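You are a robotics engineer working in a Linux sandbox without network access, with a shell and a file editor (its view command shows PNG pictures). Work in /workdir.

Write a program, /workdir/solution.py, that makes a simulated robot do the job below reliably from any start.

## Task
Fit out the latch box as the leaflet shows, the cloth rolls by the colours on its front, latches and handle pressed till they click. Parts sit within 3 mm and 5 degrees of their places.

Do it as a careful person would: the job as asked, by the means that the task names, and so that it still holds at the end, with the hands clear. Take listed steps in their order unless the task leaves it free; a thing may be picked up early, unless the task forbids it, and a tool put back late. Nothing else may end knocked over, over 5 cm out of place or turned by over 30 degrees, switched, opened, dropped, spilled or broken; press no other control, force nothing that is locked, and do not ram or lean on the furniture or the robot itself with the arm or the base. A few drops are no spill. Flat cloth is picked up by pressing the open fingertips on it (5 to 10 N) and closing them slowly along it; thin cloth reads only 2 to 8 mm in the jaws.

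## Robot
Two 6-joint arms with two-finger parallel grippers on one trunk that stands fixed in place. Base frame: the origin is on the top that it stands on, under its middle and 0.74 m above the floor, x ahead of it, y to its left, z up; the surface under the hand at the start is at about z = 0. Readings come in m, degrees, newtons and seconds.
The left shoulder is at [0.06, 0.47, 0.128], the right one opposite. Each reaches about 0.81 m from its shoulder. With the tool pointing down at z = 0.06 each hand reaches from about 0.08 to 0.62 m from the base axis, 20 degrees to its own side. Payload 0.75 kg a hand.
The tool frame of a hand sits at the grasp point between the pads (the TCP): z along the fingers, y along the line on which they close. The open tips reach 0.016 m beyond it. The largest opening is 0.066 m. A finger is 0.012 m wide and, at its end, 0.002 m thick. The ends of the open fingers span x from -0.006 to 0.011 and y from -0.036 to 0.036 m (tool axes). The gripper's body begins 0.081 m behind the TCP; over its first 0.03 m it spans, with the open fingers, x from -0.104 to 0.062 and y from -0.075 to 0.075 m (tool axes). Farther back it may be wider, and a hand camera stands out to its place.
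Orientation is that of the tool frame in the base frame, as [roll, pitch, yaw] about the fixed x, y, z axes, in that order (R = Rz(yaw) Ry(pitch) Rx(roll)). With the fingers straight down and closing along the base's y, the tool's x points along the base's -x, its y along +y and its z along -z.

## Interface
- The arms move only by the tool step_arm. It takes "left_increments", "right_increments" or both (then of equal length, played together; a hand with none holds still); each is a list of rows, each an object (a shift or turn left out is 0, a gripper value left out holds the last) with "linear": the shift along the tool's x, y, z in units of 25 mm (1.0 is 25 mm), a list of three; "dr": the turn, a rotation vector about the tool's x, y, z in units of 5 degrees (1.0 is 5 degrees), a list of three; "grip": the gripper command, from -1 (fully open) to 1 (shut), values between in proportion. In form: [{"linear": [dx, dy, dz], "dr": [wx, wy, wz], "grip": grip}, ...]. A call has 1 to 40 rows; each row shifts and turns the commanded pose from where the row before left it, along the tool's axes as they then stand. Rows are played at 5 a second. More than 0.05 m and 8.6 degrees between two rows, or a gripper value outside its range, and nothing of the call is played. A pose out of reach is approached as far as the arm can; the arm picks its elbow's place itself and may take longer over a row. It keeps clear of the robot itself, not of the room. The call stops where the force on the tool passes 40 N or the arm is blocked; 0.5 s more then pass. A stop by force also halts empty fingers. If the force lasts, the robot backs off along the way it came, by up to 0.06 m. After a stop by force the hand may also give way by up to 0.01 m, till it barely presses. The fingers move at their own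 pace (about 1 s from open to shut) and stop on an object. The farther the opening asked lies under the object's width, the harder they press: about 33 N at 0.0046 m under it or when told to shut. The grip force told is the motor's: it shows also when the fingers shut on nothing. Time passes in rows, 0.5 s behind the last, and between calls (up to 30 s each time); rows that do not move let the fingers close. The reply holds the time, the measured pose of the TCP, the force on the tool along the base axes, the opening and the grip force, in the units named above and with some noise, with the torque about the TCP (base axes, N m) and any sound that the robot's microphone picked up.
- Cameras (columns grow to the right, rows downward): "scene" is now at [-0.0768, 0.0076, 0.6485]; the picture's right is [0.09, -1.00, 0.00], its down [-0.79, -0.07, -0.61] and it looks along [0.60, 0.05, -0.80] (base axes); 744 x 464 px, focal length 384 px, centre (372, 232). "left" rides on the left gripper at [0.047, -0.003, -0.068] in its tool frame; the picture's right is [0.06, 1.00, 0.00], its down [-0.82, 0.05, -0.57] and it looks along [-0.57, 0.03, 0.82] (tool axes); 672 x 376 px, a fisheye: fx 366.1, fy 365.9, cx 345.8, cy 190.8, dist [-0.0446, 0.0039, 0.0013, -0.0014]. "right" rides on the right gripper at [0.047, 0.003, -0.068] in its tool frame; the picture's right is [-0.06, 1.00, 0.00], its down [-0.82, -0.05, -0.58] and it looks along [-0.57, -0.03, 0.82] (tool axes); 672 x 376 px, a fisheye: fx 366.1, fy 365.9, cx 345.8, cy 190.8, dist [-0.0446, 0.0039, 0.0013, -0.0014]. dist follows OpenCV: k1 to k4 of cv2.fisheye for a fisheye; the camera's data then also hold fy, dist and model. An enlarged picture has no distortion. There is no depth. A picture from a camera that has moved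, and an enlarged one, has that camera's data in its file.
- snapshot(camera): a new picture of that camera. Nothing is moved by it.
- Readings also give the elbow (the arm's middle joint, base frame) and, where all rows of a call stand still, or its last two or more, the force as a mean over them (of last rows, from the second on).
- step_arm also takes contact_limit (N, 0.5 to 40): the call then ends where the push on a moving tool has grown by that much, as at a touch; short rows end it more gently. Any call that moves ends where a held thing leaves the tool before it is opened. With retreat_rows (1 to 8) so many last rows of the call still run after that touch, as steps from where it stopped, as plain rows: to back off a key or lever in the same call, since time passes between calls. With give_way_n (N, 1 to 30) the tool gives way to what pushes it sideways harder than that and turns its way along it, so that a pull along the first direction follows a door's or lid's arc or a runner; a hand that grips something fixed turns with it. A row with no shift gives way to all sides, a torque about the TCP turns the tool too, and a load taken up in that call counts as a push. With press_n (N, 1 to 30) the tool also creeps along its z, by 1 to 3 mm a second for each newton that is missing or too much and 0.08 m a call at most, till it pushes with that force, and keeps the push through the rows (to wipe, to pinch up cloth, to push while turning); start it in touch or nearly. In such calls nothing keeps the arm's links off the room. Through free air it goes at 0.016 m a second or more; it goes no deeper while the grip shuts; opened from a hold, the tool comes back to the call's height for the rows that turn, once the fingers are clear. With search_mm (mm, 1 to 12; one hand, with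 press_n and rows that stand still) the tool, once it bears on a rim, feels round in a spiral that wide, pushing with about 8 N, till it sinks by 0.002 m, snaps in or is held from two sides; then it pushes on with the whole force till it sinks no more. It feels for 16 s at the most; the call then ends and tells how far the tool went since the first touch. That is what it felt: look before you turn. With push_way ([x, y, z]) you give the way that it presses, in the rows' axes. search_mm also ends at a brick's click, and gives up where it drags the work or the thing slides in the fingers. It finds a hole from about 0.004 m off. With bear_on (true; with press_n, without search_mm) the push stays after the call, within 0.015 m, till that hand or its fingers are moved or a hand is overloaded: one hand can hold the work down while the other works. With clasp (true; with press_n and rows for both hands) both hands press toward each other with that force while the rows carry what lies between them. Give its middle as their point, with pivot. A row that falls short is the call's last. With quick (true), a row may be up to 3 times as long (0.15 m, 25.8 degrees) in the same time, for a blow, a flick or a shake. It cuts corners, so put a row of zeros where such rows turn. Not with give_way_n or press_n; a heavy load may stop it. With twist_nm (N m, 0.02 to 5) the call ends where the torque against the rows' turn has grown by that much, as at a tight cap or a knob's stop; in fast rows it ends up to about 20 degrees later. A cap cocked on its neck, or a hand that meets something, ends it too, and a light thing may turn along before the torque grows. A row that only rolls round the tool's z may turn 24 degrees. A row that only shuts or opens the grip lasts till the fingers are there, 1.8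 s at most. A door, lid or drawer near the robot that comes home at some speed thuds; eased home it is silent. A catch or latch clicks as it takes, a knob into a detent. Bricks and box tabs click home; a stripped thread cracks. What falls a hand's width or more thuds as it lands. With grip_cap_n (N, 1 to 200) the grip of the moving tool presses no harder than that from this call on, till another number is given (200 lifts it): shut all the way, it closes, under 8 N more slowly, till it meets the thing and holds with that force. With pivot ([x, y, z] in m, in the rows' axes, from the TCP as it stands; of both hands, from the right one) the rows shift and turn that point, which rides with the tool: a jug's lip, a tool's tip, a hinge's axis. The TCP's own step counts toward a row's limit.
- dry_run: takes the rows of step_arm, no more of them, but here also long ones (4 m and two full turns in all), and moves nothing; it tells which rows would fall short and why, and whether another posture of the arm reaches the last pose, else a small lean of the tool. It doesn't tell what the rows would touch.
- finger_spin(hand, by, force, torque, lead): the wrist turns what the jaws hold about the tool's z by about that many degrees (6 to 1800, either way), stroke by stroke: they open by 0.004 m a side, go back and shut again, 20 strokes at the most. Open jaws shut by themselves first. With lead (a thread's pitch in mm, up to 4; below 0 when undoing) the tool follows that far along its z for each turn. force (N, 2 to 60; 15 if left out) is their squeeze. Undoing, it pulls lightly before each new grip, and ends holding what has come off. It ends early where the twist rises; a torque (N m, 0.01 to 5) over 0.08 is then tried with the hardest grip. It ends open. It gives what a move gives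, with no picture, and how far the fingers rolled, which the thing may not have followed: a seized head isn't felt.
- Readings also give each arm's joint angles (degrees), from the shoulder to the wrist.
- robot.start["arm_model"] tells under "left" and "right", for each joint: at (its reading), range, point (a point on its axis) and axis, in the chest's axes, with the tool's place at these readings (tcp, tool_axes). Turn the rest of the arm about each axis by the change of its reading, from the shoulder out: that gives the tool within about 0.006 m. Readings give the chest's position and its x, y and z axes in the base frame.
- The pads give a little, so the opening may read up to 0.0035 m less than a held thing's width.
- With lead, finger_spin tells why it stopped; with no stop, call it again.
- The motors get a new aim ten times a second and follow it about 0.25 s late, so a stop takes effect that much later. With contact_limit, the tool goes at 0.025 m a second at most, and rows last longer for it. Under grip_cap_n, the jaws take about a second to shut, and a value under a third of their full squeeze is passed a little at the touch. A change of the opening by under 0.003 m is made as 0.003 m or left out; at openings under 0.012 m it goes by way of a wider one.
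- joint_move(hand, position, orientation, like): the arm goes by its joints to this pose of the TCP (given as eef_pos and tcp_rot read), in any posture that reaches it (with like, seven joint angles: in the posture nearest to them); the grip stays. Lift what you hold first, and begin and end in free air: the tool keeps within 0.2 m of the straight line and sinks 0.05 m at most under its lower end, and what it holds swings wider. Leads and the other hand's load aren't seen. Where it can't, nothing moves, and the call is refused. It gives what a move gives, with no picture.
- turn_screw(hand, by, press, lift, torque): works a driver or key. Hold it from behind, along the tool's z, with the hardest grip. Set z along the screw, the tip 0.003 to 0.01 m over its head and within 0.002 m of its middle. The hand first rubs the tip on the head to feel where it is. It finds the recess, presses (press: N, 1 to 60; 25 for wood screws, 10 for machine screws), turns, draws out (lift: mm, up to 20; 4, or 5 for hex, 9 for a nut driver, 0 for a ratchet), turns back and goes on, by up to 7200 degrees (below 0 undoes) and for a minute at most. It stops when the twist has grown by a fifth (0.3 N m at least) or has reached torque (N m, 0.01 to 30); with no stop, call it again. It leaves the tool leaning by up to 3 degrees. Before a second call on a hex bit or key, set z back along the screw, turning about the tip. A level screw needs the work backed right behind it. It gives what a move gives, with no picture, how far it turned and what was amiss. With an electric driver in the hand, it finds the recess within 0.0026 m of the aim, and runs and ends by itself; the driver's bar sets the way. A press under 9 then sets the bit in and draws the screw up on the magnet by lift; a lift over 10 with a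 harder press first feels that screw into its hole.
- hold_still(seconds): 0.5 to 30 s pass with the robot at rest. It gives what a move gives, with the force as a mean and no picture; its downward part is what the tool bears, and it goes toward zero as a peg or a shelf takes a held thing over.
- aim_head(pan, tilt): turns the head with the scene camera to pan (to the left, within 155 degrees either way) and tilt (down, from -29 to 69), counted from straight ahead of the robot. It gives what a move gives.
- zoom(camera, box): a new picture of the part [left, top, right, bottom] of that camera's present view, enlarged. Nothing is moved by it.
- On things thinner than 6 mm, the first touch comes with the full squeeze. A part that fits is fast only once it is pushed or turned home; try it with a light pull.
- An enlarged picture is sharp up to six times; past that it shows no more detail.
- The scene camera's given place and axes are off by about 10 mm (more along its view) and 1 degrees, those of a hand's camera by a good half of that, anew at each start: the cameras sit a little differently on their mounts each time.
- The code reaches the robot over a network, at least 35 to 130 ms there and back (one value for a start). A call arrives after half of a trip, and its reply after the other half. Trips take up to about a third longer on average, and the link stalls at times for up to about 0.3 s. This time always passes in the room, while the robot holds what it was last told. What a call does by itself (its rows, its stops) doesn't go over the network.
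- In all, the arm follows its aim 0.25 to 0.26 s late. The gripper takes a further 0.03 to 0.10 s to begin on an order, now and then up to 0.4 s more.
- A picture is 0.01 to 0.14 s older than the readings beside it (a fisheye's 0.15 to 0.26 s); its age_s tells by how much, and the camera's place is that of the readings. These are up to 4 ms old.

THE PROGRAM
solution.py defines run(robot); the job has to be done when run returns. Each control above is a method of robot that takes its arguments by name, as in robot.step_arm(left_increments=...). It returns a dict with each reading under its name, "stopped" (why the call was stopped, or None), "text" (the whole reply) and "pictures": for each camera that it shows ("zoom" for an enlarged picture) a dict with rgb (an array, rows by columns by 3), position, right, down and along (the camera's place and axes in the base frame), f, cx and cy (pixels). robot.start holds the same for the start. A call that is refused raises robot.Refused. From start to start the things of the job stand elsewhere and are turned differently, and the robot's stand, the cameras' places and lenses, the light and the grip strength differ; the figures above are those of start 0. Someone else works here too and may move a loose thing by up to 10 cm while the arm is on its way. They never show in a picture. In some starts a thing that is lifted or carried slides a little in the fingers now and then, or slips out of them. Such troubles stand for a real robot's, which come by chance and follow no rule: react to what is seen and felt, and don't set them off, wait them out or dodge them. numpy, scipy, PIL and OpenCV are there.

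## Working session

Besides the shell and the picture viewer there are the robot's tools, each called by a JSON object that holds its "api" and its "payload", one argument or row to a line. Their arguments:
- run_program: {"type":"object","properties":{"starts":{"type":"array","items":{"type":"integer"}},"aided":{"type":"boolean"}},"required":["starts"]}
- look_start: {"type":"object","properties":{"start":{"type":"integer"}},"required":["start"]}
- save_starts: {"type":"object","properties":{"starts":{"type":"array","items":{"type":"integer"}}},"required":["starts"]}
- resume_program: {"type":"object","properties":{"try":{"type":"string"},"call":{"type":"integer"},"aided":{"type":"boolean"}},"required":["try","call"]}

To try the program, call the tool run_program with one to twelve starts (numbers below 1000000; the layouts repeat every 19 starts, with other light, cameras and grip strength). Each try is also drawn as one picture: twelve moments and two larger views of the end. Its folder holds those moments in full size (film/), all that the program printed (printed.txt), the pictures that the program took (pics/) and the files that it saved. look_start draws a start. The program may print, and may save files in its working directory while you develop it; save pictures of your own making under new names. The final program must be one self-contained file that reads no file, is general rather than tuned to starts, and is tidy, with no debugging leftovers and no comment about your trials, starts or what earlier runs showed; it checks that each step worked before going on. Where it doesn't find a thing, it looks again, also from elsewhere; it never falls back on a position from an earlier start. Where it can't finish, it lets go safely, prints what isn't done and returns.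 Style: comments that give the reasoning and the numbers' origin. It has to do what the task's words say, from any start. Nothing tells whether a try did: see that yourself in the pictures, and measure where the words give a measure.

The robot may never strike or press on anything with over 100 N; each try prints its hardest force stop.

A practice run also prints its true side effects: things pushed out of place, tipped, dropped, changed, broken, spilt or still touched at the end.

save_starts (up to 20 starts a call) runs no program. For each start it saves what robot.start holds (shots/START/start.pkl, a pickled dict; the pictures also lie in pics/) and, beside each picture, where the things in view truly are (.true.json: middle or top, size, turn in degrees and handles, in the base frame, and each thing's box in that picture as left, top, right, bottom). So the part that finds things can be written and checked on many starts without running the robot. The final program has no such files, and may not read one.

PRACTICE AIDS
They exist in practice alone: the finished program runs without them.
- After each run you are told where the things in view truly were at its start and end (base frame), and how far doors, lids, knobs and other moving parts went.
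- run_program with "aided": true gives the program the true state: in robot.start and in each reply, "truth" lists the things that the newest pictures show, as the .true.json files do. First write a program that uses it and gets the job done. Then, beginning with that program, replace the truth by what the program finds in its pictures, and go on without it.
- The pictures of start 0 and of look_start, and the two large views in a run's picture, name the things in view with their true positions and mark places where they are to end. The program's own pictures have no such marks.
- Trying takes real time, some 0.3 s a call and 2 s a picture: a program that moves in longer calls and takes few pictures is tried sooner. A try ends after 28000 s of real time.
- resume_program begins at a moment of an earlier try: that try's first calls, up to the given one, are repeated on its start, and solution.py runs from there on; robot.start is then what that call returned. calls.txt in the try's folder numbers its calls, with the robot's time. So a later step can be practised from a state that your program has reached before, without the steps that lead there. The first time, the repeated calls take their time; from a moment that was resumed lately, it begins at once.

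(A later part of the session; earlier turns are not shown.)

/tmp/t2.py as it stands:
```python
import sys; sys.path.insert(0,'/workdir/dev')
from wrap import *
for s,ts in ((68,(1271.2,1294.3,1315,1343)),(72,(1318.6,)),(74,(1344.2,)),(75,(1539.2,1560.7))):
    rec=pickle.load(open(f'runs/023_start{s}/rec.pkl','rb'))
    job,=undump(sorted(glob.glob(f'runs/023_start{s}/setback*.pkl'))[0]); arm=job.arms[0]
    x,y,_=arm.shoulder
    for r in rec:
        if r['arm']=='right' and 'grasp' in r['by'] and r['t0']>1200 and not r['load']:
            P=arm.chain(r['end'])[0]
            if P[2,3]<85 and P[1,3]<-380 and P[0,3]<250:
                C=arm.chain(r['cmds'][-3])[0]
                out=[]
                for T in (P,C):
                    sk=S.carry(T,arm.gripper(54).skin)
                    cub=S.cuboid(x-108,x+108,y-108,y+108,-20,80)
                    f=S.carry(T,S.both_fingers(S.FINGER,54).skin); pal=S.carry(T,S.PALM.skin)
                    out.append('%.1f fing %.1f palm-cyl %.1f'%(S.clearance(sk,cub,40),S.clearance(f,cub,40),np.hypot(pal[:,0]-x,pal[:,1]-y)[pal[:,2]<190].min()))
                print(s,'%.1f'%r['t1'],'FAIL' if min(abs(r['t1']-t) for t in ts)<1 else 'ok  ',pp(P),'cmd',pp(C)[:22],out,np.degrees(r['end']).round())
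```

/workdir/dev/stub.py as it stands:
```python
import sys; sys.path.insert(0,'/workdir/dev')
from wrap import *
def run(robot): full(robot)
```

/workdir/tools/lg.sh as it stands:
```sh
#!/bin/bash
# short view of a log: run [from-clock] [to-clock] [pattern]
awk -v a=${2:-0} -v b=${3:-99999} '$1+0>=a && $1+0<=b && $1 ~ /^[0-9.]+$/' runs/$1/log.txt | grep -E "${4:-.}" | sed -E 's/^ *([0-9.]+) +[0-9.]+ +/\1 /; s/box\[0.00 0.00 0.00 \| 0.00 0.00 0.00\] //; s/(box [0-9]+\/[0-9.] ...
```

{"api": "run_program", "payload": {
  "starts": [654174,268857,778820,376955]
}}

```text
start 654174: the program ran to its end; ended at 1952 s after 956 calls; force stops 0; side effects: none; picture: runs/024_start654174/film.png
truly, at the start (base frame, m): long divider middle [0.456, -0.211, 0.041], turned -90.0 degrees; short divider middle [0.241, -0.111, 0.041], turned -90.0 degrees; short divider middle [0.241, -0.156, 0.041], turned -90.0 degrees; short divider middle [0.241, -0.201, 0.041], turned -90.0 degrees; short divider middle [0.241, -0.246, 0.041], turned -90.0 degrees; blue cloth roll middle [0.29, 0.319, 0.054], turned -90.0 degrees; blue cloth roll middle [0.213, 0.489, 0.054], turned -90.0 degrees; pink cloth roll middle [0.444, 0.489, 0.054], turned -90.0 degrees; pink cloth roll middle [0.367, 0.489, 0.054], turned -90.0 degrees; green cloth roll middle [0.213, 0.319, 0.054], turned -90.0 degrees; green cloth roll middle [0.419, 0.434, 0.054], turned -143.0 degrees; yellow cloth roll middle [0.338, 0.438, 0.054], turned 53.0 degrees; yellow cloth roll middle [0.29, 0.489, 0.054], turned -90.0 degrees; purple cloth roll middle [0.444, 0.319, 0.054], turned -90.0 degrees; purple cloth roll middle [0.367, 0.319, 0.054], turned -90.0 degrees; clear lid middle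 [0.416, 0.094, 0.035], turned -90.0 degrees
truly, at the end (base frame, m): long divider middle [0.242, 0.095, 0.045], turned -90.0 degrees; short divider middle [0.242, 0.172, 0.045], turned -90.0 degrees; short divider middle [0.242, 0.12, 0.045], turned -90.0 degrees; short divider middle [0.241, 0.07, 0.045], turned -90.0 degrees; short divider middle [0.241, 0.018, 0.045], turned -90.0 degrees; blue cloth roll middle [0.268, 0.197, 0.058], turned -120.0 degrees; blue cloth roll middle [0.216, 0.198, 0.058], turned -149.0 degrees; pink cloth roll middle [0.216, 0.146, 0.058], turned -135.0 degrees; pink cloth roll middle [0.267, 0.147, 0.058], turned -150.0 degrees; green cloth roll middle [0.268, 0.095, 0.058], turned -105.0 degrees; green cloth roll middle [0.216, 0.096, 0.058], turned 156.0 degrees; yellow cloth roll middle [0.267, 0.045, 0.058], turned 10.0 degrees; yellow cloth roll middle [0.216, 0.044, 0.058], turned -135.0 degrees; purple cloth roll middle [0.217, -0.007, 0.058], turned -120.0 degrees; purple cloth roll middle [0.267, -0.006, 0.058], turned -105.0 degrees; clear lid middle [0.242, 0.095, 0.099], turned -90.0 degrees
Giving up: too many tries have failed.
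Not done: the left latch, the right latch, the handle.

start 268857: the program ran to its end; ended at 1685 s after 853 calls; force stops 0; side effects: none; picture: runs/024_start268857/film.png
truly, at the start (base frame, m): long divider middle [0.456, -0.311, 0.041], turned -90.0 degrees; short divider middle [0.241, -0.211, 0.041], turned -90.0 degrees; short divider middle [0.241, -0.256, 0.041], turned -90.0 degrees; short divider middle [0.241, -0.301, 0.041], turned -90.0 degrees; short divider middle [0.241, -0.346, 0.041], turned -90.0 degrees; blue cloth roll middle [0.275, 0.221, 0.054], turned 79.0 degrees; blue cloth roll middle [0.191, 0.418, 0.054], turned -82.0 degrees; pink cloth roll middle [0.444, 0.389, 0.054], turned -90.0 degrees; pink cloth roll middle [0.367, 0.389, 0.054], turned -90.0 degrees; green cloth roll middle [0.213, 0.219, 0.054], turned -90.0 degrees; green cloth roll middle [0.444, 0.304, 0.054], turned -90.0 degrees; yellow cloth roll middle [0.367, 0.304, 0.054], turned -90.0 degrees; yellow cloth roll middle [0.29, 0.389, 0.054], turned -90.0 degrees; purple cloth roll middle [0.444, 0.219, 0.054], turned -90.0 degrees; purple cloth roll middle [0.367, 0.219, 0.054], turned -90.0 degrees; clear lid middle [0.416, -0.006, 0.035], turned -90.0 degrees
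truly, at the end (base frame, m): long divider middle [0.24, -0.006, 0.045], turned -90.0 degrees; short divider middle [0.239, 0.07, 0.045], turned -90.0 degrees; short divider middle [0.24, 0.02, 0.045], turned -90.0 degrees; short divider middle [0.24, -0.032, 0.045], turned -90.0 degrees; short divider middle [0.241, -0.083, 0.045], turned -90.0 degrees; blue cloth roll middle [0.266, 0.096, 0.058], turned 63.0 degrees; blue cloth roll middle [0.214, 0.095, 0.058], turned -126.0 degrees; pink cloth roll middle [0.214, 0.043, 0.058], turned 150.0 degrees; pink cloth roll middle [0.265, 0.045, 0.058], turned -120.0 degrees; green cloth roll middle [0.265, -0.006, 0.058], turned -75.0 degrees; green cloth roll middle [0.213, -0.006, 0.058], turned -105.0 degrees; yellow cloth roll middle [0.266, -0.056, 0.058], turned -105.0 degrees; yellow cloth roll middle [0.213, -0.057, 0.058], turned -104.0 degrees; purple cloth roll middle [0.213, -0.107, 0.058], turned -105.0 degrees; purple cloth roll middle [0.266, -0.107, 0.058], turned -119.0 degrees; clear lid middle [0.24, -0.006, 0.099], turned -90.0 degrees
Trying again: no clear way was found for the hand.
Setback: no clear way was found for the hand.
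The box is fitted out.

start 778820: the program ran to its end; ended at 1809 s after 923 calls; force stops 2, the hardest at 40 N; side effects: none; picture: runs/024_start778820/film.png
truly, at the start (base frame, m): long divider middle [0.456, -0.361, 0.041], turned -90.0 degrees; short divider middle [0.241, -0.261, 0.041], turned -90.0 degrees; short divider middle [0.241, -0.306, 0.041], turned -90.0 degrees; short divider middle [0.241, -0.351, 0.041], turned -90.0 degrees; short divider middle [0.241, -0.396, 0.041], turned -90.0 degrees; blue cloth roll middle [0.29, 0.169, 0.054], turned -90.0 degrees; blue cloth roll middle [0.213, 0.339, 0.054], turned -90.0 degrees; pink cloth roll middle [0.444, 0.339, 0.054], turned -90.0 degrees; pink cloth roll middle [0.367, 0.339, 0.054], turned -90.0 degrees; green cloth roll middle [0.213, 0.169, 0.054], turned -90.0 degrees; green cloth roll middle [0.444, 0.254, 0.054], turned -90.0 degrees; yellow cloth roll middle [0.338, 0.288, 0.054], turned -117.0 degrees; yellow cloth roll middle [0.29, 0.339, 0.054], turned -90.0 degrees; purple cloth roll middle [0.444, 0.169, 0.054], turned -90.0 degrees; purple cloth roll middle [0.367, 0.169, 0.054], turned -90.0 degrees; clear lid middle [0.416, -0.056, 0.035], turned -90.0 degrees
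truly, at the end (base frame, m): long divider middle [0.241, -0.055, 0.045], turned -90.0 degrees; short divider middle [0.241, 0.021, 0.045], turned -90.0 degrees; short divider middle [0.241, -0.029, 0.045], turned -90.0 degrees; short divider middle [0.241, -0.081, 0.045], turned -90.0 degrees; short divider middle [0.241, -0.132, 0.045], turned -90.0 degrees; blue cloth roll middle [0.266, 0.048, 0.058], turned -105.0 degrees; blue cloth roll middle [0.216, 0.046, 0.058], turned -90.0 degrees; pink cloth roll middle [0.216, -0.004, 0.058], turned -120.0 degrees; pink cloth roll middle [0.266, -0.003, 0.058], turned -105.0 degrees; green cloth roll middle [0.267, -0.055, 0.058], turned -75.0 degrees; green cloth roll middle [0.216, -0.055, 0.058], turned -105.0 degrees; yellow cloth roll middle [0.266, -0.107, 0.058], turned -177.0 degrees; yellow cloth roll middle [0.216, -0.105, 0.058], turned -104.0 degrees; purple cloth roll middle [0.215, -0.158, 0.058], turned 180.0 degrees; purple cloth roll middle [0.266, -0.158, 0.058], turned -180.0 degrees; clear lid middle [0.242, -0.055, 0.099], turned -90.0 degrees
Setback: stopped in row 9 (right hand): the force on the tool passed its limit at 40 N (the readings are from after the stop); the commanded pose is now the measured one.
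Setback: a pose was out of reach.
Setback: a pose was out of reach.
Setback: a pose was out of reach.
Setback: the latch is not seen where it was.
Setback: a pose was out of reach.
The box is fitted out.

start 376955: the program ran to its end; ended at 1463 s after 765 calls; force stops 0; side effects: none; picture: runs/024_start376955/film.png
truly, at the start (base frame, m): long divider middle [0.456, -0.311, 0.041], turned -90.0 degrees; short divider middle [0.241, -0.211, 0.041], turned -90.0 degrees; short divider middle [0.241, -0.256, 0.041], turned -90.0 degrees; short divider middle [0.241, -0.301, 0.041], turned -90.0 degrees; short divider middle [0.241, -0.346, 0.041], turned -90.0 degrees; blue cloth roll middle [0.29, 0.219, 0.054], turned -90.0 degrees; blue cloth roll middle [0.213, 0.389, 0.054], turned -90.0 degrees; pink cloth roll middle [0.444, 0.389, 0.054], turned -90.0 degrees; pink cloth roll middle [0.367, 0.389, 0.054], turned -90.0 degrees; green cloth roll middle [0.213, 0.219, 0.054], turned -90.0 degrees; green cloth roll middle [0.444, 0.304, 0.054], turned -90.0 degrees; yellow cloth roll middle [0.367, 0.304, 0.054], turned -90.0 degrees; yellow cloth roll middle [0.29, 0.389, 0.054], turned -90.0 degrees; purple cloth roll middle [0.444, 0.219, 0.054], turned -90.0 degrees; purple cloth roll middle [0.367, 0.219, 0.054], turned -90.0 degrees; clear lid middle [0.366, 0.027, 0.035], turned 89.0 degrees
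truly, at the end (base frame, m): long divider middle [0.241, -0.005, 0.045], turned -90.0 degrees; short divider middle [0.241, 0.072, 0.045], turned -90.0 degrees; short divider middle [0.24, 0.02, 0.045], turned -90.0 degrees; short divider middle [0.241, -0.031, 0.045], turned -90.0 degrees; short divider middle [0.241, -0.082, 0.045], turned -90.0 degrees; blue cloth roll middle [0.266, 0.098, 0.058], turned -106.0 degrees; blue cloth roll middle [0.216, 0.096, 0.058], turned -105.0 degrees; pink cloth roll middle [0.216, 0.046, 0.058], turned -121.0 degrees; pink cloth roll middle [0.267, 0.045, 0.058], turned -150.0 degrees; green cloth roll middle [0.268, -0.006, 0.058], turned -75.0 degrees; green cloth roll middle [0.216, -0.005, 0.058], turned -105.0 degrees; yellow cloth roll middle [0.265, -0.056, 0.058], turned -105.0 degrees; yellow cloth roll middle [0.215, -0.055, 0.058], turned -120.0 degrees; purple cloth roll middle [0.214, -0.107, 0.058], turned -104.0 degrees; purple cloth roll middle [0.267, -0.107, 0.058], turned -120.0 degrees; clear lid middle [0.241, -0.005, 0.099], turned 90.0 degrees
The box is fitted out.
```

View /workdir/runs/024_start654174/film.png

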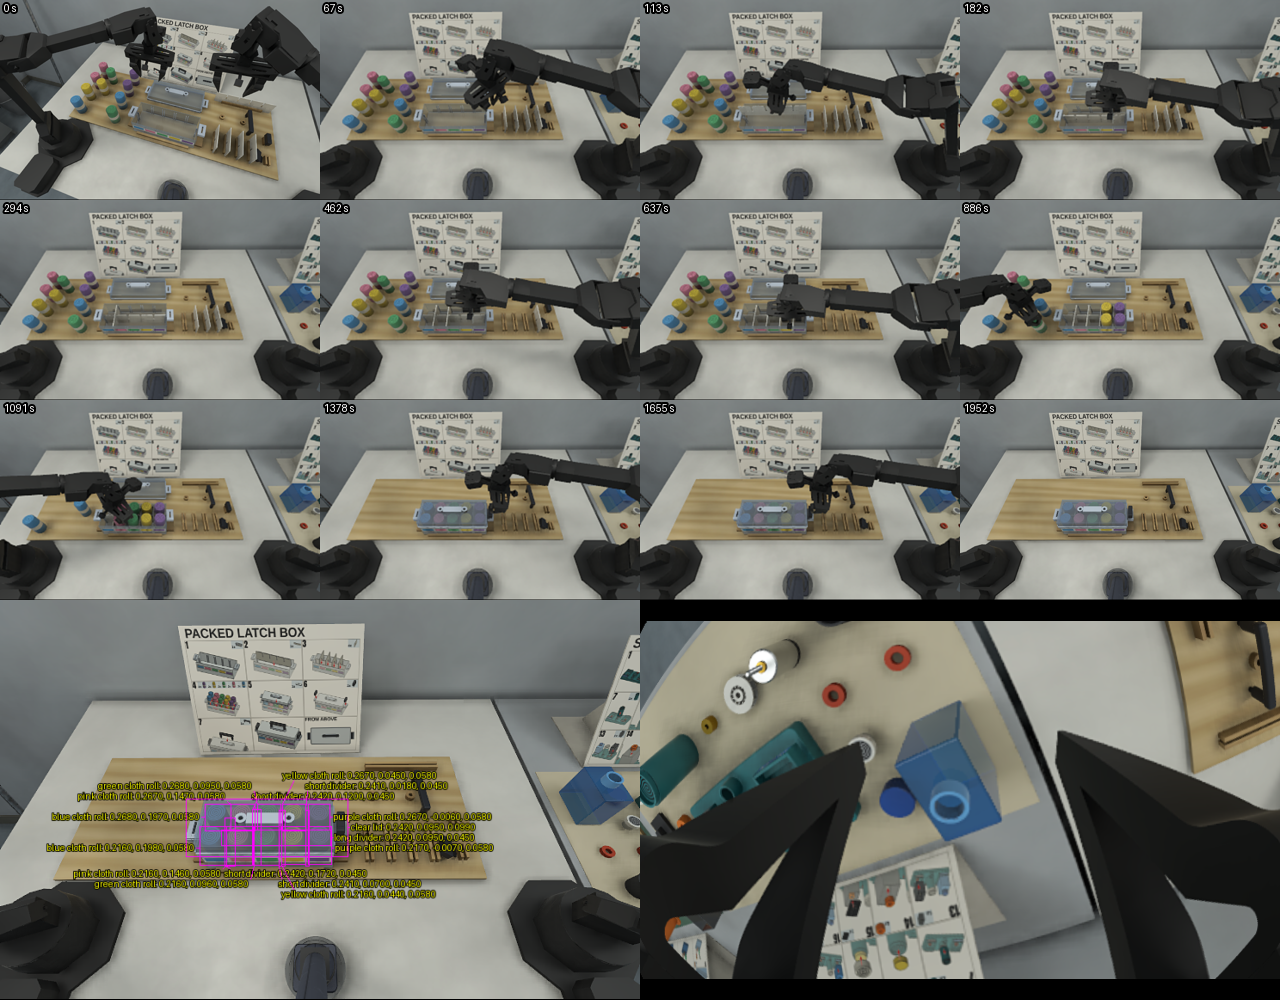

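```bash
cd /workdir; ls runs/024_start654174 runs/024_start654174/film; ls runs/024_start654174/pics | tail -3; tail -5 runs/024_start654174/calls.txt | cut -c1-200; grep -n -i "stop\|reach" runs/024_start778820/calls.txt | cut -c1-250 | head
```

```text
runs/024_start654174:
calls.txt
film
film.png
pics
printed.txt
solution.py

runs/024_start654174/film:
00_0s.png
01_67s.png
02_113s.png
03_182s.png
04_294s.png
05_462s.png
06_637s.png
07_886s.png
08_1091s.png
09_1378s.png
10_1655s.png
11_1952s.png
996_zoom.png
999_right.json
999_right.png
952 1940.2 s step_arm
953 1942.4 s step_arm
954 1942.4 s snapshot
955 1942.5 s zoom
956 1951.6 s step_arm
```

```bash
cd /workdir; cp solution.py /tmp/solution_024.py; cp dev/stub.py solution.py
```

```text
(no output)
```

{"api": "run_program", "payload": {
  "starts": [654174,778820],
  "aided": true
}}

```text
start 654174: the program ran to its end; ended at 1672 s after 916 calls; force stops 0; side effects: none; picture: runs/025_start654174/film.png
truly, at the start (base frame, m): long divider middle [0.456, -0.211, 0.041], turned -90.0 degrees; short divider middle [0.241, -0.111, 0.041], turned -90.0 degrees; short divider middle [0.241, -0.156, 0.041], turned -90.0 degrees; short divider middle [0.241, -0.201, 0.041], turned -90.0 degrees; short divider middle [0.241, -0.246, 0.041], turned -90.0 degrees; blue cloth roll middle [0.29, 0.319, 0.054], turned -90.0 degrees; blue cloth roll middle [0.213, 0.489, 0.054], turned -90.0 degrees; pink cloth roll middle [0.444, 0.489, 0.054], turned -90.0 degrees; pink cloth roll middle [0.367, 0.489, 0.054], turned -90.0 degrees; green cloth roll middle [0.213, 0.319, 0.054], turned -90.0 degrees; green cloth roll middle [0.419, 0.434, 0.054], turned -143.0 degrees; yellow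 cloth roll middle [0.338, 0.438, 0.054], turned 53.0 degrees; yellow cloth roll middle [0.29, 0.489, 0.054], turned -90.0 degrees; purple cloth roll middle [0.444, 0.319, 0.054], turned -90.0 degrees; purple cloth roll middle [0.367, 0.319, 0.054], turned -90.0 degrees; clear lid middle [0.416, 0.094, 0.035], turned -90.0 degrees
truly, at the end (base frame, m): long divider middle [0.241, 0.095, 0.045], turned -90.0 degrees; short divider middle [0.241, 0.172, 0.045], turned -90.0 degrees; short divider middle [0.241, 0.121, 0.045], turned -90.0 degrees; short divider middle [0.241, 0.069, 0.045], turned -90.0 degrees; short divider middle [0.24, 0.018, 0.045], turned -90.0 degrees; blue cloth roll middle [0.267, 0.197, 0.058], turned -120.0 degrees; blue cloth roll middle [0.215, 0.196, 0.058], turned -150.0 degrees; pink cloth roll middle [0.216, 0.146, 0.058], turned -134.0 degrees; pink cloth roll middle [0.266, 0.146, 0.058], turned -150.0 degrees; green cloth roll middle [0.266, 0.095, 0.058], turned -105.0 degrees; green cloth roll middle [0.216, 0.094, 0.058], turned 157.0 degrees; yellow cloth roll middle [0.266, 0.043, 0.058], turned 9.0 degrees; yellow cloth roll middle [0.215, 0.043, 0.058], turned -135.0 degrees; purple cloth roll middle [0.214, -0.008, 0.058], turned -122.0 degrees; purple cloth roll middle [0.266, -0.006, 0.058], turned -105.0 degrees; clear lid middle [0.241, 0.094, 0.099], turned -90.0 degrees
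1484 Trying again: the latch does not go in.
1672 The box is fitted out.

start 778820: the program ran to its end; ended at 1517 s after 792 calls; force stops 0; side effects: none; picture: runs/025_start778820/film.png
truly, at the start (base frame, m): long divider middle [0.456, -0.361, 0.041], turned -90.0 degrees; short divider middle [0.241, -0.261, 0.041], turned -90.0 degrees; short divider middle [0.241, -0.306, 0.041], turned -90.0 degrees; short divider middle [0.241, -0.351, 0.041], turned -90.0 degrees; short divider middle [0.241, -0.396, 0.041], turned -90.0 degrees; blue cloth roll middle [0.29, 0.169, 0.054], turned -90.0 degrees; blue cloth roll middle [0.213, 0.339, 0.054], turned -90.0 degrees; pink cloth roll middle [0.444, 0.339, 0.054], turned -90.0 degrees; pink cloth roll middle [0.367, 0.339, 0.054], turned -90.0 degrees; green cloth roll middle [0.213, 0.169, 0.054], turned -90.0 degrees; green cloth roll middle [0.444, 0.254, 0.054], turned -90.0 degrees; yellow cloth roll middle [0.338, 0.288, 0.054], turned -117.0 degrees; yellow cloth roll middle [0.29, 0.339, 0.054], turned -90.0 degrees; purple cloth roll middle [0.444, 0.169, 0.054], turned -90.0 degrees; purple cloth roll middle [0.367, 0.169, 0.054], turned -90.0 degrees; clear lid middle [0.416, -0.056, 0.035], turned -90.0 degrees
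truly, at the end (base frame, m): long divider middle [0.241, -0.056, 0.045], turned -90.0 degrees; short divider middle [0.241, 0.02, 0.045], turned -90.0 degrees; short divider middle [0.241, -0.031, 0.045], turned -90.0 degrees; short divider middle [0.241, -0.082, 0.045], turned -90.0 degrees; short divider middle [0.241, -0.133, 0.045], turned -90.0 degrees; blue cloth roll middle [0.266, 0.045, 0.058], turned -120.0 degrees; blue cloth roll middle [0.216, 0.046, 0.058], turned -90.0 degrees; pink cloth roll middle [0.215, -0.005, 0.058], turned -120.0 degrees; pink cloth roll middle [0.267, -0.005, 0.058], turned -105.0 degrees; green cloth roll middle [0.267, -0.056, 0.058], turned -75.0 degrees; green cloth roll middle [0.214, -0.056, 0.058], turned -105.0 degrees; yellow cloth roll middle [0.266, -0.106, 0.058], turned -177.0 degrees; yellow cloth roll middle [0.215, -0.107, 0.058], turned -105.0 degrees; purple cloth roll middle [0.216, -0.158, 0.058], turned -180.0 degrees; purple cloth roll middle [0.268, -0.158, 0.058], turned -180.0 degrees; clear lid middle [0.241, -0.056, 0.099], turned -90.0 degrees
1264 Setback: a pose was out of reach.
1287 Setback: a pose was out of reach.
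1310 Setback: a pose was out of reach.
1343 Setback: a pose was out of reach.
1516 The box is fitted out.
```

```bash
cd /workdir; for s in 654174 778820; do echo "--- $s"; W=250 tools/lg.sh 025_start$s 1100 2000 "===== (latch|handle)|PRINT|out of reach," | sed -E 's/\| -?0\.[0-9] -?0\.[0-9] /|/g' | cut -c1-210| head -24; done; sed -i 's/for s,ts in .*/for s,ts in ((778820,()),):/; s/023_start/025_start/g' /tmp/t2.py; python /tmp/t2.py
```

```text
--- 654174
1305.0 ===== latch (-19.0 -385.4 12.5 | 57.2 -7.4 169.6) -> (0.2 143.5 70.5 |-0.3) 16.1s ('right', 'cost 11.4', 'via', '(-1.4 -142.6 70.5 |-0.3)', 'tilt 34 24', 'bend 102 94')
1305.0 ===== latch (59.7 -399.9 11.4 |-0.4) -> (0.2 143.5 70.5 |-0.3) 13.2s ('right', 'cost 10.3', 'via', '(-1.4 -142.6 70.5 |-0.3)', 'tilt 12 12', 'bend 123 83')
1393.8 ===== latch (-1.3 -142.3 71.9 |-0.8) -> (0.2 143.9 70.5 |-0.3) 1.5s ('left', 'cost 4.5', 'via', '(0.2 143.9 70.5 |179.7)', 'tilt 12 12', 'bend 54 117')
1484.0 PRINT Trying again: the latch does not go in.
1510.8 ===== latch (-19.0 -385.4 12.5 | 57.2 -7.4 169.6) -> (-0.8 -142.5 70.5 |-0.3) 1.2s ('right', 'cost 1.9', 'via', '(-0.8 -142.5 70.5 |-0.3)', 'tilt 34 24', 'bend 102 94')
1588.4 ===== handle (116.8 -331.0 10.0 |92.5) -> (-0.5 0.7 113.0 |-0.2) 0.7s ('right', 'cost 3.0', 'via', '(-0.5 0.7 113.0 |-0.2)', 'tilt 35 35', 'bend 120 63')
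1671.9 PRINT The box is fitted out.
--- 778820
1114.9 ===== latch (-20.3 -399.9 11.4 |-0.2) -> (0.3 143.3 70.5 |-0.0) 12.8s ('right', 'cost 18.0', 'via', '(-145.0 -178.0 8.0 | -90.0 0.0 0.0)', 'tilt 55 35', 'bend 132 100')
1114.9 ===== latch (59.7 -400.0 11.4 |-0.2) -> (0.3 143.3 70.5 |-0.0) 14.4s ('right', 'cost 14.4', 'via', '(0.3 143.3 70.5 |-0.0)', 'tilt 12 12', 'bend 128 38')
1191.5 ===== latch (0.4 143.2 72.3 |-0.1) -> (0.3 143.2 70.5 |-0.0) 1.6s ('left', 'cost 0.5', 'via', '(0.3 143.2 70.5 |180.0)', 'tilt 12 12', 'bend 90 90')
1241.0 ===== latch (-20.3 -399.9 11.4 |-0.2) -> (0.2 -143.1 70.5 |-0.0) 1.3s ('right', 'cost 2.2', 'via', '(0.2 -143.1 70.5 |180.0)', 'tilt 24 24', 'bend 139 121')
1261.2 << step_arm None ["right hand out of reach, approached as far as the arm can: row 2 (row 2: the arm would meet the robot's body; short by 0.005 m and 0.0 degrees)"]
1264.5 PRINT Setback: a pose was out of reach.
1270.4 ===== latch (-20.2 -400.0 11.4 | 0.0 0 -0.0) -> (0.2 -143.1 70.5 |-0.0) 1.5s ('right', 'cost 2.6', 'via', '(0.2 -143.1 70.5 |-0.0)', 'tilt 24 24', 'bend 139 120')
1284.0 << step_arm None ["right hand out of reach, approached as far as the arm can: row 2 (row 2: the arm would meet the robot's body; short by 0.004 m and 0.0 degrees)"]
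1287.2 PRINT Setback: a pose was out of reach.
1294.3 ===== latch (-20.1 -400.1 11.4 | 0 0.0 179.9) -> (0.2 -143.1 70.5 |-0.0) 1.4s ('right', 'cost 5.0', 'via', '(0.2 -143.1 70.5 |180.0)', 'tilt 24 24', 'bend 139 121')
1306.8 << step_arm None ["right hand out of reach, approached as far as the arm can: row 2 (row 2: the arm would meet the robot's body; short by 0.007 m and 0.0 degrees)"]
1309.9 PRINT Setback: a pose was out of reach.
1315.7 ===== latch (-20.2 -400.0 11.4 | 0.0 0 -0.1) -> (0.2 -143.1 70.5 |-0.0) 9.8s ('right', 'cost 5.4', 'via', '(0.2 -143.1 70.5 |-0.0)', 'tilt 24 24', 'bend 139 120')
1339.6 << step_arm None ["right hand out of reach, approached as far as the arm can: row 2 (row 2: the arm would meet the robot's body; short by 0.004 m and 0.0 degrees)"]
1342.8 PRINT Setback: a pose was out of reach.
1349.9 ===== latch (-20.2 -400.1 11.4 | 0 0.0 -180.0) -> (0.2 -143.1 70.5 |-0.0) 10.6s ('right', 'cost 6.4', 'via', '(60.0 -400.0 11.4 |0.0)', 'tilt 0 0', 'bend 141 127')
1392.2 ===== latch (60.1 -399.9 11.4 |-0.1) -> (0.2 -143.1 70.5 |-0.0) 1.6s ('right', 'cost 1.3', 'via', '(0.2 -143.1 70.5 |-0.0)', 'tilt 12 12', 'bend 128 112')
1444.3 ===== handle (98.2 -243.2 10.0 |47.1) -> (0.1 0.2 113.0 |0.0) 1.1s ('right', 'cost 0.4', 'via', '(0.1 0.2 113.0 |0.0)', 'tilt 0 0', 'bend 109 65')
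1516.5 PRINT The box is fitted out.Traceback (most recent call last):
  File "/tmp/t2.py", line 18, in <module>
    print(s,'%.1f'%r['t1'],'FAIL' if min(abs(r['t1']-t) for t in ts)<1 else 'ok  ',pp(P),'cmd',pp(C)[:22],out,np.degrees(r['end']).round())
                                     ~~~^^^^^^^^^^^^^^^^^^^^^^^^^^^^
ValueError: min() iterable argument is empty
```

```bash
cd /workdir; sed -i 's/((778820,()),)/((778820,(1261.2,1284,1306.8,1339.6)),)/' /tmp/t2.py; python /tmp/t2.py; W=230 tools/lg.sh 025_start654174 1393 1500 "sight|nudge|glide|feel|PRINT|heard|travel" | cut -c1-220
```

```text
778820 1257.5 ok   (218.5 -426.3 83.6 | -178.0 -21.3 -96.7) cmd (217.0 -426.9 83.4 | - ['10.1 fing 10.1 palm-cyl 99.5', '8.7 fing 8.7 palm-cyl 98.5'] [ 36. -11. 133. -18.  72. -40.]
778820 1261.2 FAIL (216.7 -438.2 58.0 | -178.0 -20.9 -97.1) cmd (214.6 -445.3 46.2 | - ['0.1 fing 0.1 palm-cyl 91.6', '-4.1 fing -4.1 palm-cyl 87.6'] [ 33.  -9. 137. -19.  65. -40.]
778820 1280.4 ok   (215.2 -435.9 84.9 | 179.3 22.1 84.1) cmd (214.6 -435.0 85.7 | 1 ['9.1 fing 9.1 palm-cyl 91.2', '8.9 fing 8.9 palm-cyl 90.6'] [ 34. -12. 133. -18.  73. 137.]
778820 1284.0 FAIL (215.6 -448.3 59.2 | 178.6 22.1 83.3) cmd (215.0 -451.9 48.9 | 1 ['0.1 fing 0.1 palm-cyl 85.7', '-3.2 fing -3.2 palm-cyl 83.1'] [ 31.  -9. 137. -20.  66. 138.]
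778820 1303.1 ok   (214.9 -428.7 81.6 | -178.6 -21.4 -96.3) cmd (215.1 -427.7 82.5 | - ['6.7 fing 6.7 palm-cyl 95.7', '7.3 fing 7.3 palm-cyl 95.9'] [ 36. -11. 133. -18.  72. -41.]
778820 1306.8 FAIL (215.8 -438.3 60.4 | -178.0 -21.0 -97.0) cmd (216.0 -444.8 46.5 | - ['0.3 fing 0.3 palm-cyl 90.8', '-2.9 fing -2.9 palm-cyl 88.4'] [ 33.  -9. 137. -19.  66. -40.]
778820 1334.1 ok   (216.4 -435.4 84.9 | 178.7 21.9 84.0) cmd (215.5 -434.7 85.6 | 1 ['8.9 fing 8.9 palm-cyl 91.5', '9.3 fing 9.3 palm-cyl 91.0'] [ 34. -12. 133. -18.  73. 138.]
778820 1339.6 FAIL (216.2 -446.8 59.4 | 178.5 21.8 83.6) cmd (214.9 -451.7 49.0 | 1 ['0.5 fing 0.5 palm-cyl 86.3', '-3.2 fing -3.2 palm-cyl 83.2'] [ 31.  -9. 137. -20.  66. 138.]
778820 1371.2 ok   (224.6 -453.9 51.8 | 178.0 1.1 173.2) cmd (224.6 -452.8 51.9 | 1 ['19.0 fing 19.0 palm-cyl 133.4', '19.2 fing 19.2 palm-cyl 134.0'] [  3. -17. 141.   2.  54.   9.]
1393.8 release/let_go/glide r n=6 to (-1.5 -151.3 151.3 | -179.8 11.5 -90.9) off [-0.32 0.06 -0.71 | 0.00 -0.00 -0.05] F [-3. -4. -5.] 
1393.8 sight latch (-1.3 -142.3 71.9 | 0.4 0.2 -0.8) 0.94 
1405.6 grasp/travel/park r n=32 to (-5.1 -645.0 277.6 | 180.0 0.0 157.9) off [0.08 -2.14 -0.71 | -0.00 0.02 -0.11] F [-3.  2. -5.] 
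1414.1 move/grasp/travel l n=36 to (-0.9 -134.1 151.8 | -179.8 11.6 89.3) off [-3.10 0.71 0.74 | -0.12 -0.18 -0.31] F [-2.  6. -4.] 
1414.1 sight latch (-1.2 -142.2 71.7 | -0.4 -0.3 179.2) 0.76 
1417.1 grasp/settle/glide l n=3 to (-0.8 -137.5 134.0 | -179.7 11.6 89.3) off [-2.15 0.22 -1.75 | 0.30 -0.05 -0.17] F [-7. 15. -6.] 
1418.9 settle/nudge/trace l n=3 to (-0.9 -137.6 134.0 | -179.9 11.6 89.3) off [-0.56 -0.64 -0.87 | -0.14 0.02 -0.09] F [ 1. -8.  1.] 
1420.7 move/grasp/glide l n=3 to (-1.0 -142.0 112.4 | -179.7 11.6 89.3) off [0.81 1.64 -1.92 | 0.21 -0.02 -0.12] F [-1.  4. -4.] 
1420.7 sight latch (-1.2 -141.0 84.0 | -1.5 -0.2 179.6) 0.66 
1423.2 grasp/settle/glide l n=2 to (-1.0 -141.5 124.7 | -179.8 10.5 89.7) off [2.04 0.55 -0.38 | 0.29 -0.10 0.36] F [ 3. -6.  2.] 
1424.9 settle/nudge/trace l n=3 to (-1.1 -141.6 124.7 | -179.9 10.3 89.8) off [1.05 -0.67 -0.57 | -0.27 -0.07 -0.07] F [  6. -14.   2.] 
1426.5 settle/nudge/trace l n=2 to (-1.1 -141.6 124.7 | -179.9 10.5 89.6) off [0.86 -1.51 -0.55 | -0.26 -0.30 0.12] F [  6. -13.   4.] 
1428.1 settle/nudge/trace l n=2 to (-1.1 -141.5 124.7 | 179.8 10.6 89.7) off [-0.30 -0.10 -1.76 | -0.21 0.06 0.08] F [  4. -14.   2.] 
1431.7 advance/move/glide l n=4 to (-1.6 -140.7 151.3 | 179.7 10.5 89.8) off [-0.87 1.20 -0.59 | 0.01 -0.01 -0.08] F [-4. 11. -7.] load (-2.3 -139.7 111.7 | -1.5 -0.2 179.5)
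1437.5 persist/put/travel l n=22 to (-0.1 145.3 139.8 | 179.5 12.0 89.9) off [0.27 -3.08 4.77 | -0.56 -0.23 -0.28] F [-3.  0. -4.] load (0.6 140.6 105.5 | 0.6 0.2 179.5)
1437.5 sight latch (0.9 138.8 93.2 | 1.0 0.9 -179.7) 0.80 
1440.6 put/settle/glide l n=1 to (0.2 146.5 143.1 | -179.8 11.5 89.2) off [0.59 -0.16 1.64 | -0.14 -0.11 -0.24] F [-3.  3. -3.] load (0.8 143.6 93.4 | 0.1 0.1 179.5)
1440.6 sight latch (0.8 143.7 93.3 | 0.3 0.3 179.5) 0.92 
1444.0 settle/nudge/trace l n=3 to (0.5 146.3 141.1 | -179.4 11.1 88.9) off [0.67 0.34 -0.36 | 0.13 0.07 0.12] F [-2.  4. -6.] load (0.8 144.4 89.3 | -0.3 -0.3 179.6)
1445.5 settle/nudge/trace l n=2 to (0.5 146.2 141.1 | -179.4 11.1 88.9) off [0.57 0.32 0.35 | 0.05 0.04 0.26] F [-1.  3. -6.] load (0.7 144.2 90.0 | -0.3 -0.3 179.7)
1447.1 settle/nudge/trace l n=2 to (0.6 146.1 141.1 | -179.3 11.0 89.0) off [0.21 0.60 0.75 | 0.06 0.04 0.11] F [-0.  2. -2.] load (0.3 144.5 90.4 | -0.4 -0.4 179.7)
1448.6 settle/nudge/trace l n=2 to (0.7 146.0 141.1 | -179.2 10.8 89.1) off [1.18 -1.08 1.15 | 0.09 -0.03 0.20] F [ 0.  1. -3.] load (1.4 142.9 90.8 | -0.6 -0.5 179.8)
1450.2 settle/nudge/trace l n=2 to (0.8 145.8 141.1 | -179.0 10.6 89.3) off [0.67 -1.18 1.22 | -0.24 -0.04 0.01] F [ 1. -2. -2.] load (0.9 142.5 90.9 | -0.5 -0.6 179.8)
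1451.8 settle/nudge/trace l n=2 to (0.9 145.9 141.1 | -178.9 10.7 89.4) off [0.49 -0.85 1.12 | -0.05 -0.06 -0.11] F [-2.  3. -3.] load (0.7 143.0 90.8 | -0.6 -0.7 179.7)
1454.5 put/nudge/trace l n=8 to (0.8 146.1 130.2 | -179.0 10.7 89.3) off [1.41 -3.60 7.09 | -1.15 -0.52 0.03] F [ 4. -8. 12.] load (2.0 139.5 85.9 | 0.6 -0.1 179.8)
1454.5 sight latch (1.9 140.0 86.3 | 0.0 -0.2 179.8) 0.93 
1461.4 put/feel/trace l n=20 to (1.1 145.6 131.5 | -178.7 11.1 89.7) off [0.93 -1.55 6.14 | -0.59 -0.61 -0.12] F [-2.  1.  6.] load (1.6 141.9 86.5 | -0.2 -0.3 180.0)
1463.8 put/nudge/trace l n=6 to (1.5 145.3 129.9 | -178.2 10.6 89.7) off [0.91 -1.36 7.71 | -1.05 -0.86 -0.13] F [-7.  6.  3.] load (1.8 141.7 86.5 | -0.2 -0.5 180.0)
1463.8 sight latch (1.6 141.9 86.4 | -0.7 -0.5 179.9) 0.91 
1470.4 put/feel/trace l n=20 to (1.5 145.3 131.7 | -178.3 10.9 89.6) off [1.32 -1.40 6.02 | -0.90 -0.70 -0.20] F [ 1. -2.  7.] load (2.1 141.8 86.5 | -0.6 -0.6 179.8)
1472.8 put/nudge/trace l n=6 to (1.8 145.2 130.0 | -178.0 10.7 89.5) off [1.02 -1.39 7.72 | -0.95 -0.97 -0.06] F [-7.  6.  2.] load (2.0 141.8 86.5 | -0.7 -0.7 179.7)
1472.8 sight latch (2.2 141.9 86.5 | -0.8 -0.7 179.8) 0.93 
1479.6 put/feel/trace l n=20 to (1.6 145.2 131.6 | -178.1 10.9 89.5) off [1.60 -2.11 6.04 | -0.70 -0.71 -0.22] F [ 4. -4.  9.] load (2.4 141.2 86.6 | -0.9 -0.8 179.6)
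1482.0 put/nudge/trace l n=6 to (1.9 144.9 129.9 | -177.7 10.5 89.4) off [1.28 -1.92 7.49 | -1.16 -0.96 -0.10] F [-2.  1.  6.] load (2.3 141.0 86.3 | -0.8 -0.9 179.5)
1484.0 move/persist/glide l n=4 to (3.2 142.9 149.8 | -178.7 11.7 89.1) off [0.34 -0.23 -1.43 | 0.23 0.07 -0.11] F [ 2. -0. -1.] load (2.6 141.0 97.3 | -1.0 -1.0 179.4)
1484.0 PRINT Trying again: the latch does not go in.
1485.8 persist/put/travel l n=3 to (0.3 146.5 151.8 | -179.7 12.4 89.1) off [0.88 -0.00 -0.80 | -0.04 0.13 0.06] F [ 5. -6.  0.] load (0.9 143.8 99.9 | 0.0 -0.1 179.8)
1485.8 sight latch (0.9 143.7 99.9 | -0.2 -0.1 179.8) 0.86 
1488.7 put/settle/glide l n=2 to (0.3 146.7 142.8 | -179.6 12.7 89.1) off [-0.13 0.91 1.00 | 0.13 -0.07 -0.05] F [ 1.  1. -0.] load (0.1 144.9 92.7 | -0.1 0.1 179.7)
1488.7 sight latch (0.2 145.0 92.7 | -0.5 0.1 179.7) 0.91 
1492.2 settle/nudge/trace l n=3 to (0.7 145.9 140.8 | -179.2 12.2 89.0) off [-0.08 0.52 0.07 | -0.01 0.04 0.04] F [-5.  6. -6.] load (0.0 144.4 89.8 | -0.9 -0.4 179.5)
1493.7 settle/nudge/trace l n=2 to (0.7 145.9 140.8 | -179.1 12.2 89.0) off [0.08 0.36 0.26 | -0.01 -0.01 0.06] F [-2. -0. -3.] load (0.3 144.3 90.0 | -0.9 -0.4 179.5)
1496.3 put/nudge/trace l n=7 to (0.7 146.2 129.8 | -179.2 12.2 89.1) off [0.41 -0.86 0.74 | 0.07 0.02 -0.10] F [ 1. -1.  0.] load (0.5 143.4 79.5 | -1.0 -0.4 179.4)
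1497.8 persist/put/glide l n=2 to (0.4 146.7 124.6 | -179.6 13.1 89.2) off [0.96 -0.64 -0.20 | 0.12 -0.14 -0.05] F [ 1. -2.  3.] load (1.2 143.4 73.3 | -0.1 0.1 179.7)
1499.7 put/nudge/trace l n=3 to (0.6 146.3 121.6 | -179.3 12.6 89.1) off [0.34 0.14 1.18 | -0.07 -0.11 0.10] F [-4.  5.  0.] load (0.6 144.0 71.7 | -0.4 -0.1 179.7)
1499.7 sight latch (0.4 143.8 71.9 | -0.1 -0.2 179.6) 0.76 
```

```bash
cd /workdir; W=260 tools/lg.sh 025_start654174 1414 1421 "fit|slid|sight"; ls runs/024_start654174/pics | wc -l; ls runs/024_start654174/pics | sort -n | tail -12 | tr '\n' ' '
```

```text
1414.1 fit 165 look W0 0.81/0.80 0.8s cam[0.10 -0.41 -0.18 | -0.08 -0.02 -0.04] box 691/0.80 board 2039/0.86 latch 80/0.76[0.13 0.11 -0.18 | -0.00 0.02 -0.02] lid 931/0.67[-0.15 0.01 0.00 | 0.00 0.00 0.06]
1414.1 slid? 81/0.46 [0.11 -0.50 5.73 | 1.92 0.31 0.27]
1414.1 sight latch (-1.2 -142.2 71.7 | -0.4 -0.3 179.2) 0.76 
1420.7 fit 166 look W0 0.72/0.74 0.6s cam[-0.23 -0.22 -0.08 | 0.02 0.06 -0.05] box 149/0.73 board 507/0.87 latch 88/0.49[-0.06 -0.86 1.01 | 0.11 0.01 0.02] lid 257/0.35[-0.13 0.66 0.00 | -0.00 -0.00 -0.03]
1420.7 slid? 85/0.72 [-0.07 -8.34 -1.10 | -1.47 0.25 0.17]
1420.7 slid? 106/0.66 [0.02 2.09 11.31 | 0.99 -0.05 0.37]
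1420.7 sight latch (-1.2 -141.0 84.0 | -1.5 -0.2 179.6) 0.66 
770
1004_zoom.json 1004_zoom.png 1007_right.json 1007_right.png 1013_right.json 1013_right.png 1014_zoom.json 1014_zoom.png 1017_right.json 1017_right.png 1018_zoom.json 1018_zoom.png 
```

```bash
cd /workdir; python - <<'E'
import cv2,numpy as np
a=cv2.imread('runs/025_start654174/f166.jpg'); b=cv2.imread('runs/025_start654174/f165.jpg')[:564]
print(a.shape,b.shape)
cv2.imwrite('/tmp/a.png',np.vstack([a[:,:1008],b[:,:1008]]))
E
```

```text
(564, 1008, 3) (564, 1116, 3)
```

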